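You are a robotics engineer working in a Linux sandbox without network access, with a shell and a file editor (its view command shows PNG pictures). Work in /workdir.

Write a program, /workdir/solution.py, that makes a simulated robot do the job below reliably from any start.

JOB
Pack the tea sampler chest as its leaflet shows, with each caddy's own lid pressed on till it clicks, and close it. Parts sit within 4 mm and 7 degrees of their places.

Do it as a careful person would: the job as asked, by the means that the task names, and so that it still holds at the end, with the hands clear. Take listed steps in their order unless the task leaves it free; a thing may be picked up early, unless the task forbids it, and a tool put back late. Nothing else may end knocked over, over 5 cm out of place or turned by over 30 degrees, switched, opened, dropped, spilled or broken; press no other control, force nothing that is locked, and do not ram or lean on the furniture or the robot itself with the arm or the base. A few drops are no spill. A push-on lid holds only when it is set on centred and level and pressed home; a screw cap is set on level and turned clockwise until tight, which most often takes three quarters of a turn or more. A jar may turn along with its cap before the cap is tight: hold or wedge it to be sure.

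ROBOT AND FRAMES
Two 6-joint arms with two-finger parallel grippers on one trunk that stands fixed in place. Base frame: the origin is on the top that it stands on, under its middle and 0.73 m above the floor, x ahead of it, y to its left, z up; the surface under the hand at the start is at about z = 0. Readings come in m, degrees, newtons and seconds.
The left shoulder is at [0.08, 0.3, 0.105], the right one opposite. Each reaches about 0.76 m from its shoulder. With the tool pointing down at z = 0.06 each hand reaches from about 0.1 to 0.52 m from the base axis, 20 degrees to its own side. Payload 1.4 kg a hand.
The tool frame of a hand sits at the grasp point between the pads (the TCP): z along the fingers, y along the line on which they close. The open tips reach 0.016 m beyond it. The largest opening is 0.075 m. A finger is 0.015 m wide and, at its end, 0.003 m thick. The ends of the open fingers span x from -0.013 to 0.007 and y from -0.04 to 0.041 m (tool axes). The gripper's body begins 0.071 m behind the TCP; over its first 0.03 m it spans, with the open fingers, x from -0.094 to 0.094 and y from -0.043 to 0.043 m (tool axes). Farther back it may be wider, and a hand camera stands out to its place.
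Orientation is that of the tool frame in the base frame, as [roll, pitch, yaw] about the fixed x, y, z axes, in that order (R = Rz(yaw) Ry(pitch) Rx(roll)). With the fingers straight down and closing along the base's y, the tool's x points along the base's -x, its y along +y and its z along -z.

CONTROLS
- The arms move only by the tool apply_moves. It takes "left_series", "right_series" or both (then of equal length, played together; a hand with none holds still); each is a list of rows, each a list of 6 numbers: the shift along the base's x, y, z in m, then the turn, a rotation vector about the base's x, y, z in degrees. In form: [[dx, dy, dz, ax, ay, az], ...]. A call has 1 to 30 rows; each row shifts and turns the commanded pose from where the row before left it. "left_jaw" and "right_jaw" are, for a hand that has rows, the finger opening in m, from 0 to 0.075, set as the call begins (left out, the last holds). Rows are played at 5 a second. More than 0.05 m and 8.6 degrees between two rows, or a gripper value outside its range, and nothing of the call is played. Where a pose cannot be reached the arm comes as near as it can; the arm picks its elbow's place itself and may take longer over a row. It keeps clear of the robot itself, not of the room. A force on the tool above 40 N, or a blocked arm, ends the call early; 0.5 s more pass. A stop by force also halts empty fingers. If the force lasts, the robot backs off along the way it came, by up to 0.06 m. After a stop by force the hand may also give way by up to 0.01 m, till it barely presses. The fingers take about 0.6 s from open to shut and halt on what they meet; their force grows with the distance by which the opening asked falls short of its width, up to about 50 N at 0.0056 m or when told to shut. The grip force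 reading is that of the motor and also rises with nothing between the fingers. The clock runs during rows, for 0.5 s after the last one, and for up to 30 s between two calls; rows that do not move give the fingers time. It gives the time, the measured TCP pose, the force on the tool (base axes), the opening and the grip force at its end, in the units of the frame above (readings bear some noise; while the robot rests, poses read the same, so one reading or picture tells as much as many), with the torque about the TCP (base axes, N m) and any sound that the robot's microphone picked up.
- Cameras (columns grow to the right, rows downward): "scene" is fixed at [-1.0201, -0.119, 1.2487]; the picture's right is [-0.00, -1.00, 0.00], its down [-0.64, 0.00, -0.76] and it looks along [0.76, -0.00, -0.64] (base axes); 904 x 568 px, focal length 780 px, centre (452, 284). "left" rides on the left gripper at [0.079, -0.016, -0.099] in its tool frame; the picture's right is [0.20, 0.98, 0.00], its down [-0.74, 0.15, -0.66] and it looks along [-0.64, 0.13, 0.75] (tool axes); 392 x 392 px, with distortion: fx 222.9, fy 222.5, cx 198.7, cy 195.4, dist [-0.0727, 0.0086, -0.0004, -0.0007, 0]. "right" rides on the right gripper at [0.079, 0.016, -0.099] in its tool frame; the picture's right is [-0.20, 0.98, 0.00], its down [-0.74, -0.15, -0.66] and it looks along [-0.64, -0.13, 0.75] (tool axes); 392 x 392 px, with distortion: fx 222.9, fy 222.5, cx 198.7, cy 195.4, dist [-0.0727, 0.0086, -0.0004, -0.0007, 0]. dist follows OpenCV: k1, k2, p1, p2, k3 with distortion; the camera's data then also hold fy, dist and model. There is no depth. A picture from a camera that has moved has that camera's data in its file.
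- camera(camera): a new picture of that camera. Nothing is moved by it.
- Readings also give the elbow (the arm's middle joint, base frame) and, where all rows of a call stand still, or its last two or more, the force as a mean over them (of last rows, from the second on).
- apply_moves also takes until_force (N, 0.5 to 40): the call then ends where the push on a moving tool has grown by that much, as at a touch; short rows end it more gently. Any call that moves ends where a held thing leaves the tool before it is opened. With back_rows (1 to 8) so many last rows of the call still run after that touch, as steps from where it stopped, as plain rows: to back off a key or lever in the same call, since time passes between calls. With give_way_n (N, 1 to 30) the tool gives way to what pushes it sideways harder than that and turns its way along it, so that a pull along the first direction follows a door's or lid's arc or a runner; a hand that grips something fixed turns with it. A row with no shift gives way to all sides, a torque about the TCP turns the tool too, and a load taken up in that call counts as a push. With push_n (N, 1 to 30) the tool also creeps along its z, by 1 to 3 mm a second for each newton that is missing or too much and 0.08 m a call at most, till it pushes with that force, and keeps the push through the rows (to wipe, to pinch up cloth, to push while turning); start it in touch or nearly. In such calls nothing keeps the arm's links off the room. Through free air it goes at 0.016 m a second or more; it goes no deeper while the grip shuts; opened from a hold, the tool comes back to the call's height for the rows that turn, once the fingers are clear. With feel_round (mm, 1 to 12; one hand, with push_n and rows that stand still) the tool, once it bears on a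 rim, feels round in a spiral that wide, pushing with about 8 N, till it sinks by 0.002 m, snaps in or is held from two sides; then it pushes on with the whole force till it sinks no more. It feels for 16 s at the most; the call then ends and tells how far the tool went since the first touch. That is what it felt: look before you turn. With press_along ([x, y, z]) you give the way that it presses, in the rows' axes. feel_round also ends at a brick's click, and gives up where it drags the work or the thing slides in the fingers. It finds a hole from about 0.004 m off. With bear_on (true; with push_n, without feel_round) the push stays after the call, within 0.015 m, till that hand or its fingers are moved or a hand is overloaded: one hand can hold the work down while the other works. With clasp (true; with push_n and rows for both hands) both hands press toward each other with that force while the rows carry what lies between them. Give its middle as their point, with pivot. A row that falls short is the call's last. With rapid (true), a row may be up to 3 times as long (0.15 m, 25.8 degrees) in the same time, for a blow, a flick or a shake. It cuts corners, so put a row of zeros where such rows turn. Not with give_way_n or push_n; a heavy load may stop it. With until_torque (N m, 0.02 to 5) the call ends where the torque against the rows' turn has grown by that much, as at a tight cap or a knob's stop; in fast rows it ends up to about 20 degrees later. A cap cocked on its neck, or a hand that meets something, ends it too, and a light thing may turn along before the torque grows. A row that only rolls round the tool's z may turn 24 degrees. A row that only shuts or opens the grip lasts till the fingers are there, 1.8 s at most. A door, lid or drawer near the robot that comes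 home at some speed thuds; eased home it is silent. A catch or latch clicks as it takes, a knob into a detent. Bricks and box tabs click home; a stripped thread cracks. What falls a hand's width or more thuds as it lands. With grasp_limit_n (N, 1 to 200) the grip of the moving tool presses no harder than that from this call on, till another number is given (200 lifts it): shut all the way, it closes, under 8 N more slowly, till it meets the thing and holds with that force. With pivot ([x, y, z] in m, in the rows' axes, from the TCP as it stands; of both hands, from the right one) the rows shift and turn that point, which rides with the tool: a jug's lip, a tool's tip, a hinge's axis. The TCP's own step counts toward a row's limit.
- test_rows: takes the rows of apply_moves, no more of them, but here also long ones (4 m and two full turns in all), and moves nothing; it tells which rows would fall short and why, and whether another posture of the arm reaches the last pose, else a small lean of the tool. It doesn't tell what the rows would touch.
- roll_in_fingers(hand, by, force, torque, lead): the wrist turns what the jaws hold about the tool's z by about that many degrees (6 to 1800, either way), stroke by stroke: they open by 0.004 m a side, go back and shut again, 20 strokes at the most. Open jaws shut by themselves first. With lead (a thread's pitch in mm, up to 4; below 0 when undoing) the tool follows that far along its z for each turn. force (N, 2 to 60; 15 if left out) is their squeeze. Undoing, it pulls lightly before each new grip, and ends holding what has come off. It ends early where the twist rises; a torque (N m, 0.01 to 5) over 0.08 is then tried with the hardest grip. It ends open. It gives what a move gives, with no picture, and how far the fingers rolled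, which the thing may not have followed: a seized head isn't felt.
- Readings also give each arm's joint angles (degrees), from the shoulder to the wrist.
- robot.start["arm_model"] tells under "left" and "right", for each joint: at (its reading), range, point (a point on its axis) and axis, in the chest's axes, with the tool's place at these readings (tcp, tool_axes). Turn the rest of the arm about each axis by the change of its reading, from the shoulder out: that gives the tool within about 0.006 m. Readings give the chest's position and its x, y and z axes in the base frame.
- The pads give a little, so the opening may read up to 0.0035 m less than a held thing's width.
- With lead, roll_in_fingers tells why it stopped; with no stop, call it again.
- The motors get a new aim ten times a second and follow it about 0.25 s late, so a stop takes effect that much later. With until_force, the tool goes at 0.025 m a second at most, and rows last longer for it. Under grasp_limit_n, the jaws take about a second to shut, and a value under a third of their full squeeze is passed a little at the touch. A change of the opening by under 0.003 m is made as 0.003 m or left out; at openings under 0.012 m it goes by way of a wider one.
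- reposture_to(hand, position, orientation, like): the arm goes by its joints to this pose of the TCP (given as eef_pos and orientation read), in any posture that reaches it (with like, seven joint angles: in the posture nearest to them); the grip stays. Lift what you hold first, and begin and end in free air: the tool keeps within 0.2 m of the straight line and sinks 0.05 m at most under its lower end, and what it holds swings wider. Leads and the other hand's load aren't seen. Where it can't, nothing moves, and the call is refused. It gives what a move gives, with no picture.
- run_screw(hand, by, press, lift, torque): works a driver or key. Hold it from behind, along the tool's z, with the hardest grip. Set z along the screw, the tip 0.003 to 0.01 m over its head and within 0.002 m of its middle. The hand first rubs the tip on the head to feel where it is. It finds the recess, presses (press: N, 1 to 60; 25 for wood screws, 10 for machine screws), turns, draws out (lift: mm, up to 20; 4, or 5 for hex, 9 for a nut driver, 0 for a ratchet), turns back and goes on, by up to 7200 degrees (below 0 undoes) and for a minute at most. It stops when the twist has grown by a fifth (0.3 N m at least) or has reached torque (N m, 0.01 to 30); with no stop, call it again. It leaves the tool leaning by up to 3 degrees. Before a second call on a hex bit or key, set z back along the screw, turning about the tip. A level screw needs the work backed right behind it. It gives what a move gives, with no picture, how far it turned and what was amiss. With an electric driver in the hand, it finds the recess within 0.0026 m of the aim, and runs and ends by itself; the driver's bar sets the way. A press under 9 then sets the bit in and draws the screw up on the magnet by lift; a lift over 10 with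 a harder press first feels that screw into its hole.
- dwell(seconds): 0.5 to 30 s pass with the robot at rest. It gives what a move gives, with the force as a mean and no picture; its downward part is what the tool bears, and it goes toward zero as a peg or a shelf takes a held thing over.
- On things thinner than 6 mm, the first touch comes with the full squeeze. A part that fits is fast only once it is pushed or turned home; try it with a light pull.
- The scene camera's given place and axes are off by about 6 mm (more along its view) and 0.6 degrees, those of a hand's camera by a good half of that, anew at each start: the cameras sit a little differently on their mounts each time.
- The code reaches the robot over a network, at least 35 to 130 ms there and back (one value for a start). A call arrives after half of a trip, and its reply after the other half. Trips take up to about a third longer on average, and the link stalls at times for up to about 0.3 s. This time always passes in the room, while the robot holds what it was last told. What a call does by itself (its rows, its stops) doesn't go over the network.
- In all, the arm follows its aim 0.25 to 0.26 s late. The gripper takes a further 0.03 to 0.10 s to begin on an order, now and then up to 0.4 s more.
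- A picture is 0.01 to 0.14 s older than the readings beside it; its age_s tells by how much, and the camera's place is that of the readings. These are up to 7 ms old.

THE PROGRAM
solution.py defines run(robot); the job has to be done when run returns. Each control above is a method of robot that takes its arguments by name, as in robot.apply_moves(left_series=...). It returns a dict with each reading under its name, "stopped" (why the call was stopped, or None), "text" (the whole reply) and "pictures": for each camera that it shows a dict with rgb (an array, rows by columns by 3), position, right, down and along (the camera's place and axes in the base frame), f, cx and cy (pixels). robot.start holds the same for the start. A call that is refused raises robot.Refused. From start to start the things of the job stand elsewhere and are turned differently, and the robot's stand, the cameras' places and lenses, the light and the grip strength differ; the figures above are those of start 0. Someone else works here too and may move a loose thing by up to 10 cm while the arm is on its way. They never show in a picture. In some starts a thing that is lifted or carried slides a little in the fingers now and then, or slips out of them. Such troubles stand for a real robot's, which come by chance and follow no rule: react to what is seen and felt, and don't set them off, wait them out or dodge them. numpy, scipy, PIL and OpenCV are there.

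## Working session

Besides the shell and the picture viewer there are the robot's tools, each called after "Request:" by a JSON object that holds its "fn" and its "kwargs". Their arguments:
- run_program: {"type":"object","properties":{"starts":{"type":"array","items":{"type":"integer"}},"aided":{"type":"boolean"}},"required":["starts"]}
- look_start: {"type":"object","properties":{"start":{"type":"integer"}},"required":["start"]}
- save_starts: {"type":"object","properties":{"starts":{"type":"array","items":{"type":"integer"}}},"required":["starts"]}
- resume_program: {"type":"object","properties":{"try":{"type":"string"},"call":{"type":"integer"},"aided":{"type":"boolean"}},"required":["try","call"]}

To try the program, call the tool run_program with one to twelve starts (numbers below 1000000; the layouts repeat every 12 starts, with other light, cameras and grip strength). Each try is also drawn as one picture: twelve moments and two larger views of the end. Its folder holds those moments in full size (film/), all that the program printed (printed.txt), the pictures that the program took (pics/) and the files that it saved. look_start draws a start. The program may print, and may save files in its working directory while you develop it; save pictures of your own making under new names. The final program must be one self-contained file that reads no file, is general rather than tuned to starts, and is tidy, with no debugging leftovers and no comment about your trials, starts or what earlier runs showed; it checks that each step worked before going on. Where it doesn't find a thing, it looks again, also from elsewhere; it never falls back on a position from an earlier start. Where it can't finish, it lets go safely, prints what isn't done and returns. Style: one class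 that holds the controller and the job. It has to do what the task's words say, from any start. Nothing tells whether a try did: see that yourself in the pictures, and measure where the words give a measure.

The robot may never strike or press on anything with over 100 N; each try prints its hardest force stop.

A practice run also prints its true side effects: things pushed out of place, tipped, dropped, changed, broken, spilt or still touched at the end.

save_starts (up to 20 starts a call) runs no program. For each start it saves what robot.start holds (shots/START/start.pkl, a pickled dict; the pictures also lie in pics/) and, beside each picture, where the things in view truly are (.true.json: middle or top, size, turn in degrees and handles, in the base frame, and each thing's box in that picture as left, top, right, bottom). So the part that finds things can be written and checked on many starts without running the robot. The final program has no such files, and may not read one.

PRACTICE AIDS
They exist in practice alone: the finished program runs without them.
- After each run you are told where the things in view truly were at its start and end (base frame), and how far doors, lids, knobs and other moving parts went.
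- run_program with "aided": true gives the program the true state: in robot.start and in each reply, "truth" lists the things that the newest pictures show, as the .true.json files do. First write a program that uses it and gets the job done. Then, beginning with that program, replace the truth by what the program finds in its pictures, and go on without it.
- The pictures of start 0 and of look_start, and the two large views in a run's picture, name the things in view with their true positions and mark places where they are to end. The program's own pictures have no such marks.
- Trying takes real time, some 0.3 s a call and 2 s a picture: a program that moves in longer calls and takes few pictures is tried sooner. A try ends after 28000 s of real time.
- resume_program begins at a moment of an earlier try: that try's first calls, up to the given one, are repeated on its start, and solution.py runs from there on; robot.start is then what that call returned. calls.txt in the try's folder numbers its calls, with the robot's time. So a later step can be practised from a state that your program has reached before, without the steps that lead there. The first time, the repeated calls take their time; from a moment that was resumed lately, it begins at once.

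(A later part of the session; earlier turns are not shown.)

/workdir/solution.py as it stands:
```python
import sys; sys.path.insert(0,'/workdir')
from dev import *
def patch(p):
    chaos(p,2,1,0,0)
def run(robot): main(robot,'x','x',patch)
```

Request:
{"fn": "run_program", "kwargs": {"starts": [92,93,94,95,87,88,96,101], "aided": true}}

```text
start 92: the program ran to its end; ended at 521 s after 287 calls; force stops 0; side effects: none; picture: runs/041_start92/film.png
truly, at the start (base frame, m): sampler chest middle [0.372, -0.207, 0.02], turned -72.0 degrees; long divider middle [0.135, -0.078, 0.022], turned -44.0 degrees; short divider middle [0.089, -0.125, 0.022], turned -44.0 degrees; short divider middle [0.112, -0.102, 0.022], turned -44.0 degrees; small red caddy middle [0.249, 0.021, 0.028], turned -52.0 degrees; small yellow caddy middle [0.25, -0.085, 0.028], turned -65.0 degrees; small green caddy middle [0.287, 0.113, 0.028], turned -46.0 degrees; small blue caddy middle [0.192, 0.094, 0.028], turned -40.0 degrees; small purple caddy middle [0.321, -0.05, 0.028], turned -28.0 degrees; small black caddy middle [0.164, -0.029, 0.028], turned -48.0 degrees; glazed chest lid middle [0.575, -0.342, 0.033], turned -46.0 degrees; red caddy lid middle [0.353, -0.484, 0.007], turned -37.0 degrees; yellow caddy lid middle [0.549, -0.48, 0.007], turned -44.0 degrees; green caddy lid middle [0.293, -0.403, 0.007], turned -51.0 degrees; blue caddy lid middle [0.495, -0.403, 0.007], turned -37.0 degrees; purple caddy lid middle [0.462, -0.471, 0.007], turned -61.0 degrees
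truly, at the end (base frame, m): sampler chest middle [0.333, -0.205, 0.02], turned -73.0 degrees; long divider middle [0.332, -0.205, 0.023], turned -73.0 degrees; short divider middle [0.339, -0.229, 0.023], turned -163.0 degrees; short divider middle [0.112, -0.102, 0.022], turned -44.0 degrees; small red caddy middle [0.249, 0.021, 0.028], turned -52.0 degrees; small yellow caddy middle [0.25, -0.085, 0.028], turned -65.0 degrees; small green caddy middle [0.287, 0.113, 0.028], turned -46.0 degrees; small blue caddy middle [0.192, 0.094, 0.028], turned -40.0 degrees; small purple caddy middle [0.321, -0.05, 0.028], turned -28.0 degrees; small black caddy middle [0.164, -0.029, 0.028], turned -48.0 degrees; glazed chest lid middle [0.575, -0.342, 0.033], turned -46.0 degrees; red caddy lid middle [0.353, -0.484, 0.007], turned -37.0 degrees; yellow caddy lid middle [0.549, -0.48, 0.007], turned -44.0 degrees; green caddy lid middle [0.293, -0.403, 0.007], turned -51.0 degrees; blue caddy lid middle [0.495, -0.403, 0.007], turned -37.0 degrees; purple caddy lid middle [0.462, -0.471, 0.007], turned -61.0 degrees
Trouble: the short divider does not go into its place.
FAILED

start 93: the program ran to its end; ended at 790 s after 420 calls; force stops 0; side effects: none; picture: runs/041_start93/film.png
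truly, at the start (base frame, m): sampler chest middle [0.37, -0.219, 0.02], turned -58.0 degrees; long divider middle [0.166, -0.12, 0.022], turned -52.0 degrees; short divider middle [0.114, -0.161, 0.022], turned -52.0 degrees; short divider middle [0.14, -0.14, 0.022], turned -52.0 degrees; small red caddy middle [0.3, 0.069, 0.028], turned -63.0 degrees; small yellow caddy middle [0.446, -0.063, 0.028], turned -69.0 degrees; small green caddy middle [0.257, 0.142, 0.028], turned -18.0 degrees; small blue caddy middle [0.106, 0.035, 0.028], turned -63.0 degrees; small purple caddy middle [0.26, -0.073, 0.028], turned -44.0 degrees; small black caddy middle [0.357, -0.019, 0.028], turned -75.0 degrees; glazed chest lid middle [0.625, -0.29, 0.033], turned -42.0 degrees; red caddy lid middle [0.4, -0.459, 0.007], turned -44.0 degrees; yellow caddy lid middle [0.53, -0.448, 0.007], turned -57.0 degrees; green caddy lid middle [0.303, -0.379, 0.007], turned -52.0 degrees; blue caddy lid middle [0.553, -0.371, 0.007], turned -39.0 degrees; purple caddy lid middle [0.441, -0.411, 0.007], turned -25.0 degrees
truly, at the end (base frame, m): sampler chest middle [0.368, -0.219, 0.02], turned -57.0 degrees; long divider middle [0.367, -0.219, 0.023], turned 123.0 degrees; short divider middle [0.381, -0.24, 0.023], turned -147.0 degrees; short divider middle [0.354, -0.197, 0.023], turned -147.0 degrees; small red caddy middle [0.36, -0.162, 0.034], turned -57.0 degrees; small yellow caddy middle [0.388, -0.203, 0.034], turned -57.0 degrees; small green caddy middle [0.416, -0.249, 0.034], turned -147.0 degrees; small blue caddy middle [0.318, -0.19, 0.034], turned -147.0 degrees; small purple caddy middle [0.346, -0.231, 0.034], turned -58.0 degrees; small black caddy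 middle [0.373, -0.276, 0.034], turned -57.0 degrees; glazed chest lid middle [0.366, -0.218, 0.063], turned -57.0 degrees; red caddy lid middle [0.36, -0.162, 0.059], turned 17.0 degrees; yellow caddy lid middle [0.388, -0.203, 0.059], turned -130.0 degrees; green caddy lid middle [0.416, -0.249, 0.059], turned -21.0 degrees; blue caddy lid middle [0.318, -0.19, 0.059], turned 96.0 degrees; purple caddy lid middle [0.346, -0.231, 0.059], turned 6.0 degrees
Trouble: the blue caddy slipped out of the fingers.
Trouble: the chest lid slipped out of the fingers.
The chest is packed and closed.
done 16

start 94: the program ran to its end; ended at 906 s after 458 calls; force stops 0; side effects: none; picture: runs/041_start94/film.png
truly, at the start (base frame, m): sampler chest middle [0.334, -0.206, 0.02], turned -37.0 degrees; long divider middle [0.115, -0.113, 0.022], turned -33.0 degrees; short divider middle [0.079, -0.168, 0.022], turned -33.0 degrees; short divider middle [0.097, -0.14, 0.022], turned -33.0 degrees; small red caddy middle [0.258, 0.002, 0.028], turned -45.0 degrees; small yellow caddy middle [0.244, -0.098, 0.028], turned -66.0 degrees; small green caddy middle [0.206, 0.069, 0.028], turned -54.0 degrees; small blue caddy middle [0.162, 0.012, 0.028], turned -48.0 degrees; small purple caddy middle [0.305, -0.04, 0.028], turned -51.0 degrees; small black caddy middle [0.205, -0.035, 0.028], turned -45.0 degrees; glazed chest lid middle [0.574, -0.344, 0.033], turned -46.0 degrees; red caddy lid middle [0.358, -0.537, 0.007], turned -62.0 degrees; yellow caddy lid middle [0.515, -0.488, 0.007], turned -6.0 degrees; green caddy lid middle [0.305, -0.345, 0.007], turned -73.0 degrees; blue caddy lid middle [0.362, -0.42, 0.007], turned -32.0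 degrees; purple caddy lid middle [0.393, -0.479, 0.007], turned -31.0 degrees
truly, at the end (base frame, m): sampler chest middle [0.332, -0.209, 0.02], turned -37.0 degrees; long divider middle [0.331, -0.209, 0.023], turned 143.0 degrees; short divider middle [0.311, -0.193, 0.023], turned -127.0 degrees; short divider middle [0.352, -0.224, 0.023], turned -127.0 degrees; small red caddy middle [0.305, -0.158, 0.034], turned -37.0 degrees; small yellow caddy middle [0.347, -0.188, 0.034], turned -37.0 degrees; small green caddy middle [0.386, -0.22, 0.034], turned 142.0 degrees; small blue caddy middle [0.275, -0.197, 0.034], turned -37.0 degrees; small purple caddy middle [0.315, -0.228, 0.034], turned -127.0 degrees; small black caddy middle [0.356, -0.26, 0.034], turned -127.0 degrees; glazed chest lid middle [0.331, -0.209, 0.063], turned -37.0 degrees; red caddy lid middle [0.305, -0.158, 0.059], turned 21.0 degrees; yellow caddy lid middle [0.347, -0.188, 0.059], turned -27.0 degrees; green caddy lid middle [0.386, -0.22, 0.059], turned -35.0 degrees; blue caddy lid middle [0.275, -0.197, 0.059], turned 20.0 degrees; purple caddy lid middle [0.315, -0.228, 0.059], turned 6.0 degrees
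Trouble: the black caddy slipped out of the fingers.
Trouble: the blue caddy slipped out of the fingers.
Trouble: the chest lid slipped out of the fingers.
The chest is packed and closed.
done 16

start 95: the program ran to its end; ended at 901 s after 448 calls; force stops 0; side effects: none; picture: runs/041_start95/film.png
truly, at the start (base frame, m): sampler chest middle [0.36, -0.123, 0.02], turned -35.0 degrees; long divider middle [0.11, -0.107, 0.022], turned -33.0 degrees; short divider middle [0.074, -0.162, 0.022], turned -33.0 degrees; short divider middle [0.092, -0.134, 0.022], turned -33.0 degrees; small red caddy middle [0.294, 0.142, 0.028], turned -40.0 degrees; small yellow caddy middle [0.242, -0.045, 0.028], turned -62.0 degrees; small green caddy middle [0.206, 0.165, 0.028], turned -37.0 degrees; small blue caddy middle [0.254, 0.084, 0.028], turned -19.0 degrees; small purple caddy middle [0.296, 0.023, 0.028], turned -39.0 degrees; small black caddy middle [0.184, 0.02, 0.028], turned -73.0 degrees; glazed chest lid middle [0.556, -0.233, 0.033], turned -46.0 degrees; red caddy lid middle [0.386, -0.476, 0.007], turned -10.0 degrees; yellow caddy lid middle [0.524, -0.401, 0.007], turned -42.0 degrees; green caddy lid middle [0.365, -0.292, 0.007], turned -20.0 degrees; blue caddy lid middle [0.49, -0.317, 0.007], turned -30.0 degrees; purple caddy lid middle [0.404, -0.379, 0.007], turned -71.0 degrees
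truly, at the end (base frame, m): sampler chest middle [0.354, -0.125, 0.02], turned -36.0 degrees; long divider middle [0.353, -0.125, 0.023], turned 144.0 degrees; short divider middle [0.333, -0.11, 0.023], turned -126.0 degrees; small red caddy middle [0.327, -0.076, 0.034], turned -36.0 degrees; small yellow caddy middle [0.368, -0.106, 0.034], turned -36.0 degrees; small green caddy middle [0.409, -0.136, 0.034], turned 144.0 degrees; small purple caddy middle [0.339, -0.146, 0.034], turned -126.0 degrees; small black caddy middle [0.38, -0.177, 0.034], turned -126.0 degrees; glazed chest lid middle [0.353, -0.125, 0.063], turned -36.0 degrees; red caddy lid middle [0.327, -0.076, 0.059], turned 58.0 degrees; yellow caddy lid middle [0.368, -0.106, 0.059], turned -63.0 degrees; green caddy lid middle [0.409, -0.136, 0.059], turned 18.0 degrees; blue caddy lid middle [0.296, -0.116, 0.059], turned 114.0 degrees; purple caddy lid middle [0.339, -0.146, 0.059], turned -17.0 degrees; black caddy lid middle [0.38, -0.177, 0.059], turned -14.0 degrees; tall water glass middle [-0.057, 0.226, 0.044], turned -45.0 degrees
Trouble: the black caddy slipped out of the fingers.
Trouble: the black caddy slipped out of the fingers.
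Trouble: the blue caddy slipped out of the fingers.
Trouble: the chest lid slipped out of the fingers.
The chest is packed and closed.
done 16

start 87: the program ran to its end; ended at 830 s after 450 calls; force stops 0; side effects: none; picture: runs/041_start87/film.png
truly, at the start (base frame, m): sampler chest middle [0.312, -0.278, 0.02], turned -34.0 degrees; long divider middle [0.153, -0.137, 0.022], turned -51.0 degrees; short divider middle [0.102, -0.179, 0.022], turned -51.0 degrees; short divider middle [0.127, -0.158, 0.022], turned -51.0 degrees; small red caddy middle [0.251, 0.024, 0.028], turned -50.0 degrees; small yellow caddy middle [0.283, -0.102, 0.028], turned -56.0 degrees; small green caddy middle [0.187, 0.094, 0.028], turned -25.0 degrees; small blue caddy middle [0.132, -0.012, 0.028], turned -26.0 degrees; small purple caddy middle [0.329, -0.041, 0.028], turned -64.0 degrees; small black caddy middle [0.209, -0.062, 0.028], turned -47.0 degrees; glazed chest lid middle [0.61, -0.311, 0.033], turned -38.0 degrees; red caddy lid middle [0.353, -0.554, 0.007], turned -38.0 degrees; yellow caddy lid middle [0.55, -0.501, 0.007], turned -69.0 degrees; green caddy lid middle [0.253, -0.416, 0.007], turned -64.0 degrees; blue caddy lid middle [0.489, -0.416, 0.007], turned -46.0 degrees; purple caddy lid middle [0.448, -0.463, 0.007], turned -69.0 degrees
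truly, at the end (base frame, m): sampler chest middle [0.316, -0.269, 0.02], turned -34.0 degrees; long divider middle [0.316, -0.269, 0.023], turned 146.0 degrees; short divider middle [0.337, -0.284, 0.023], turned -124.0 degrees; short divider middle [0.295, -0.254, 0.023], turned -125.0 degrees; small red caddy middle [0.287, -0.219, 0.034], turned -124.0 degrees; small yellow caddy middle [0.331, -0.25, 0.034], turned -124.0 degrees; small green caddy middle [0.372, -0.277, 0.034], turned -33.0 degrees; small blue caddy middle [0.257, -0.262, 0.034], turned -34.0 degrees; small purple caddy middle [0.3, -0.29, 0.034], turned 56.0 degrees; small black caddy middle [0.344, -0.32, 0.034], turned -124.0 degrees; glazed chest lid middle [0.316, -0.27, 0.063], turned -34.0 degrees; red caddy lid middle [0.287, -0.219, 0.059], turned 18.0 degrees; yellow caddy lid middle [0.331, -0.25, 0.059], turned -43.0 degrees; green caddy lid middle [0.372, -0.277, 0.059], turned -22.0 degrees; blue caddy lid middle [0.257, -0.262, 0.059], turned -51.0 degrees; purple caddy lid middle [0.3, -0.29, 0.059], turned -43.0 degrees
Trouble: the black caddy slipped out of the fingers.
Trouble: the purple caddy slipped out of the fingers.
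Trouble: the chest lid slipped out of the fingers.
The chest is packed and closed.
done 16

start 88: the program ran to its end; ended at 886 s after 469 calls; force stops 0; side effects: none; picture: runs/041_start88/film.png
truly, at the start (base frame, m): sampler chest middle [0.36, -0.16, 0.02], turned -57.0 degrees; long divider middle [0.185, -0.161, 0.022], turned -43.0 degrees; short divider middle [0.14, -0.209, 0.022], turned -43.0 degrees; short divider middle [0.162, -0.185, 0.022], turned -43.0 degrees; small red caddy middle [0.297, 0.146, 0.028], turned -41.0 degrees; small yellow caddy middle [0.223, -0.093, 0.028], turned -45.0 degrees; small green caddy middle [0.194, 0.147, 0.028], turned -50.0 degrees; small blue caddy middle [0.114, 0.112, 0.028], turned -52.0 degrees; small purple caddy middle [0.389, -0.019, 0.028], turned -48.0 degrees; small black caddy middle [0.197, 0.058, 0.028], turned -42.0 degrees; glazed chest lid middle [0.592, -0.275, 0.033], turned -51.0 degrees; red caddy lid middle [0.459, -0.449, 0.007], turned -18.0 degrees; yellow caddy lid middle [0.528, -0.404, 0.007], turned -57.0 degrees; green caddy lid middle [0.286, -0.353, 0.007], turned -33.0 degrees; blue caddy lid middle [0.397, -0.327, 0.007], turned -38.0 degrees; purple caddy lid middle [0.351, -0.447, 0.007], turned -36.0 degrees
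truly, at the end (base frame, m): sampler chest middle [0.351, -0.153, 0.02], turned -56.0 degrees; long divider middle [0.352, -0.153, 0.023], turned -56.0 degrees; short divider middle [0.337, -0.132, 0.023], turned 34.0 degrees; small red caddy middle [0.342, -0.096, 0.034], turned -56.0 degrees; small yellow caddy middle [0.372, -0.14, 0.034], turned 125.0 degrees; small green caddy middle [0.401, -0.18, 0.034], turned -56.0 degrees; small blue caddy middle [0.301, -0.127, 0.034], turned -146.0 degrees; glazed chest lid middle [0.352, -0.151, 0.063], turned -56.0 degrees; red caddy lid middle [0.342, -0.096, 0.059], turned -13.0 degrees; yellow caddy lid middle [0.372, -0.14, 0.059], turned 80.0 degrees; green caddy lid middle [0.401, -0.18, 0.059], turned 1.0 degrees; blue caddy lid middle [0.301, -0.127, 0.059], turned -19.0 degrees; purple caddy lid middle [0.329, -0.167, 0.059], turned 13.0 degrees; black caddy lid middle [0.358, -0.211, 0.059], turned 42.0 degrees; divider rack middle [0.162, -0.186, 0.007], turned -43.0 degrees; tall water glass middle [-0.057, 0.226, 0.044], turned -45.0 degrees
Trouble: the yellow caddy slipped out of the fingers.
Trouble: the green caddy slipped out of the fingers.
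Trouble: the chest lid slipped out of the fingers.
The chest is packed and closed.
done 16

start 96: the program ran to its end; ended at 1007 s after 476 calls; force stops 0; side effects: none; picture: runs/041_start96/film.png
truly, at the start (base frame, m): sampler chest middle [0.371, -0.062, 0.02], turned -41.0 degrees; long divider middle [0.165, -0.124, 0.022], turned -34.0 degrees; short divider middle [0.129, -0.179, 0.022], turned -34.0 degrees; short divider middle [0.147, -0.152, 0.022], turned -34.0 degrees; small red caddy middle [0.266, 0.162, 0.028], turned -49.0 degrees; small yellow caddy middle [0.19, -0.031, 0.028], turned -11.0 degrees; small green caddy middle [0.294, 0.274, 0.028], turned -24.0 degrees; small blue caddy middle [0.111, 0.056, 0.028], turned -30.0 degrees; small purple caddy middle [0.352, 0.111, 0.028], turned -18.0 degrees; small black caddy middle [0.198, 0.104, 0.028], turned -68.0 degrees; glazed chest lid middle [0.554, -0.183, 0.033], turned -46.0 degrees; red caddy lid middle [0.345, -0.343, 0.007], turned -75.0 degrees; yellow caddy lid middle [0.483, -0.359, 0.007], turned -24.0 degrees; green caddy lid middle [0.387, -0.244, 0.007], turned -30.0 degrees; blue caddy lid middle [0.495, -0.269, 0.007], turned -34.0 degrees; purple caddy lid middle [0.42, -0.307, 0.007], turned -62.0 degrees
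truly, at the end (base frame, m): sampler chest middle [0.363, -0.059, 0.02], turned -42.0 degrees; long divider middle [0.363, -0.059, 0.023], turned 138.0 degrees; small yellow caddy middle [0.38, -0.038, 0.034], turned -42.0 degrees; small blue caddy middle [0.307, -0.044, 0.034], turned 139.0 degrees; small purple caddy middle [0.346, -0.076, 0.034], turned -42.0 degrees; small black caddy middle [0.385, -0.112, 0.034], turned -42.0 degrees; glazed chest lid middle [0.36, -0.063, 0.068], turned -41.0 degrees; red caddy lid middle [0.343, -0.004, 0.059], turned -131.0 degrees; yellow caddy lid middle [0.38, -0.038, 0.059], turned 100.0 degrees; green caddy lid middle [0.419, -0.072, 0.059], turned -12.0 degrees; blue caddy lid middle [0.307, -0.044, 0.059], turned -45.0 degrees; purple caddy lid middle [0.346, -0.076, 0.059], turned -27.0 degrees; black caddy lid middle [0.385, -0.112, 0.059], turned -44.0 degrees; divider rack middle [0.146, -0.153, 0.007], turned -33.0 degrees; tall water glass middle [-0.057, 0.297, 0.044], turned -45.0 degrees; short brew glass middle [-0.092, 0.177, 0.032], turned -45.0 degrees
Trouble: the purple caddy slipped out of the fingers.
Trouble: the red caddy slipped out of the fingers.
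Trouble: the chest lid slipped out of the fingers.
Trouble: locate limit.
FAILED

start 101: the program ran to its end; ended at 1188 s after 603 calls; force stops 0; side effects: none; picture: runs/041_start101/film.png
truly, at the start (base frame, m): sampler chest middle [0.337, -0.238, 0.02], turned -54.0 degrees; long divider middle [0.177, -0.116, 0.022], turned -62.0 degrees; short divider middle [0.119, -0.148, 0.022], turned -62.0 degrees; short divider middle [0.148, -0.132, 0.022], turned -62.0 degrees; small red caddy middle [0.281, 0.021, 0.028], turned -49.0 degrees; small yellow caddy middle [0.259, -0.084, 0.028], turned -42.0 degrees; small green caddy middle [0.248, 0.142, 0.028], turned -60.0 degrees; small blue caddy middle [0.164, 0.076, 0.028], turned -27.0 degrees; small purple caddy middle [0.359, -0.104, 0.028], turned -47.0 degrees; small black caddy middle [0.222, -0.028, 0.028], turned -36.0 degrees; glazed chest lid middle [0.573, -0.334, 0.033], turned -52.0 degrees; red caddy lid middle [0.404, -0.515, 0.007], turned -78.0 degrees; yellow caddy lid middle [0.538, -0.476, 0.007], turned -51.0 degrees; green caddy lid middle [0.344, -0.425, 0.007], turned -62.0 degrees; blue caddy lid middle [0.479, -0.404, 0.007], turned -53.0 degrees; purple caddy lid middle [0.44, -0.45, 0.007], turned -52.0 degrees
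truly, at the end (base frame, m): sampler chest middle [0.336, -0.239, 0.02], turned -57.0 degrees; long divider middle [0.336, -0.239, 0.023], turned 123.0 degrees; short divider middle [0.35, -0.261, 0.023], turned -147.0 degrees; short divider middle [0.322, -0.217, 0.023], turned -147.0 degrees; small red caddy middle [0.329, -0.183, 0.034], turned -147.0 degrees; small yellow caddy middle [0.356, -0.224, 0.034], turned 33.0 degrees; small green caddy middle [0.383, -0.269, 0.034], turned -148.0 degrees; small blue caddy middle [0.286, -0.211, 0.034], turned -147.0 degrees; small purple caddy middle [0.314, -0.253, 0.034], turned -58.0 degrees; small black caddy middle [0.342, -0.296, 0.034], turned -58.0 degrees; glazed chest lid middle [0.336, -0.238, 0.063], turned -57.0 degrees; red caddy lid middle [0.329, -0.183, 0.059], turned -33.0 degrees; yellow caddy lid middle [0.356, -0.224, 0.059], turned 99.0 degrees; green caddy lid middle [0.383, -0.269, 0.059], turned -18.0 degrees; blue caddy lid middle [0.286, -0.211, 0.059], turned 68.0 degrees; purple caddy lid middle [0.314, -0.253, 0.059], turned -6.0 degrees
Trouble: the black caddy slipped out of the fingers.
Trouble: the red caddy slipped out of the fingers.
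Trouble: the chest lid slipped out of the fingers.
The chest is packed and closed.
done 16
```

```bash
cd /workdir && ls && wc -l packer.py && cat stub.sh && cat last.sh && ls runs | tail -20
```

```text
__pycache__
cal5.pkl
dev.py
dv.py
edge.py
exp1.py
last.sh
mont.py
moved.py
o1.txt
ov.py
packer.py
packer_v1.py
packer_v2.py
packer_v3.py
packer_v4.py
packer_v5.py
packer_v6.py
packer_v7.py
paints.pkl
pics
res.pkl
runs
shots
solution.py
start0
stub.sh
t1.py
t10.py
t11.py
t12.py
t13.py
t14.py
t15.py
t16.py
t17.py
t18.py
t19.py
t2.py
t20.py
t21.py
t22.py
t23.py
t24.py
t3.py
t30.py
t31.py
t32.py
t33.py
t34.py
t35.py
t36.py
t37.py
t38.py
t4.py
t40.py
t41.py
t42.py
t43.py
t43b.py
t44.py
t45.py
t46.py
t47.py
t5.py
t50.py
t51.py
t52.py
t53.py
t54.py
t55.py
t56.py
t57.py
t58.py
t59.py
t6.py
t60.py
t61.py
t62.py
t63.py
t64.py
t65.py
t66.py
t67.py
t7.py
t8.py
t9.py
v
vis.py
1873 packer.py
#!/bin/bash
# stub.sh run mark 'patch body'
cat > /workdir/solution.py <<F
import sys; sys.path.insert(0,'/workdir')
from dev import *
def patch(p):
    ${3:-pass}
def run(robot): main(robot,'$1','$2',patch)
F
#!/bin/bash
d=$(ls -d /workdir/runs/* | sort | tail -1); echo $d; grep -v ' track \| jaw \| to \[\| push ' $d/dev.txt | cut -c1-${2:-120} | sed "s/ real .*//" | head -${1:-30}
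034_start12
035_start12
036_start12
037_start84
037_start85
037_start86
037_start89
037_start90
037_start91
038_start84
039_start84
040_start89
041_start101
041_start87
041_start88
041_start92
041_start93
041_start94
041_start95
041_start96
```

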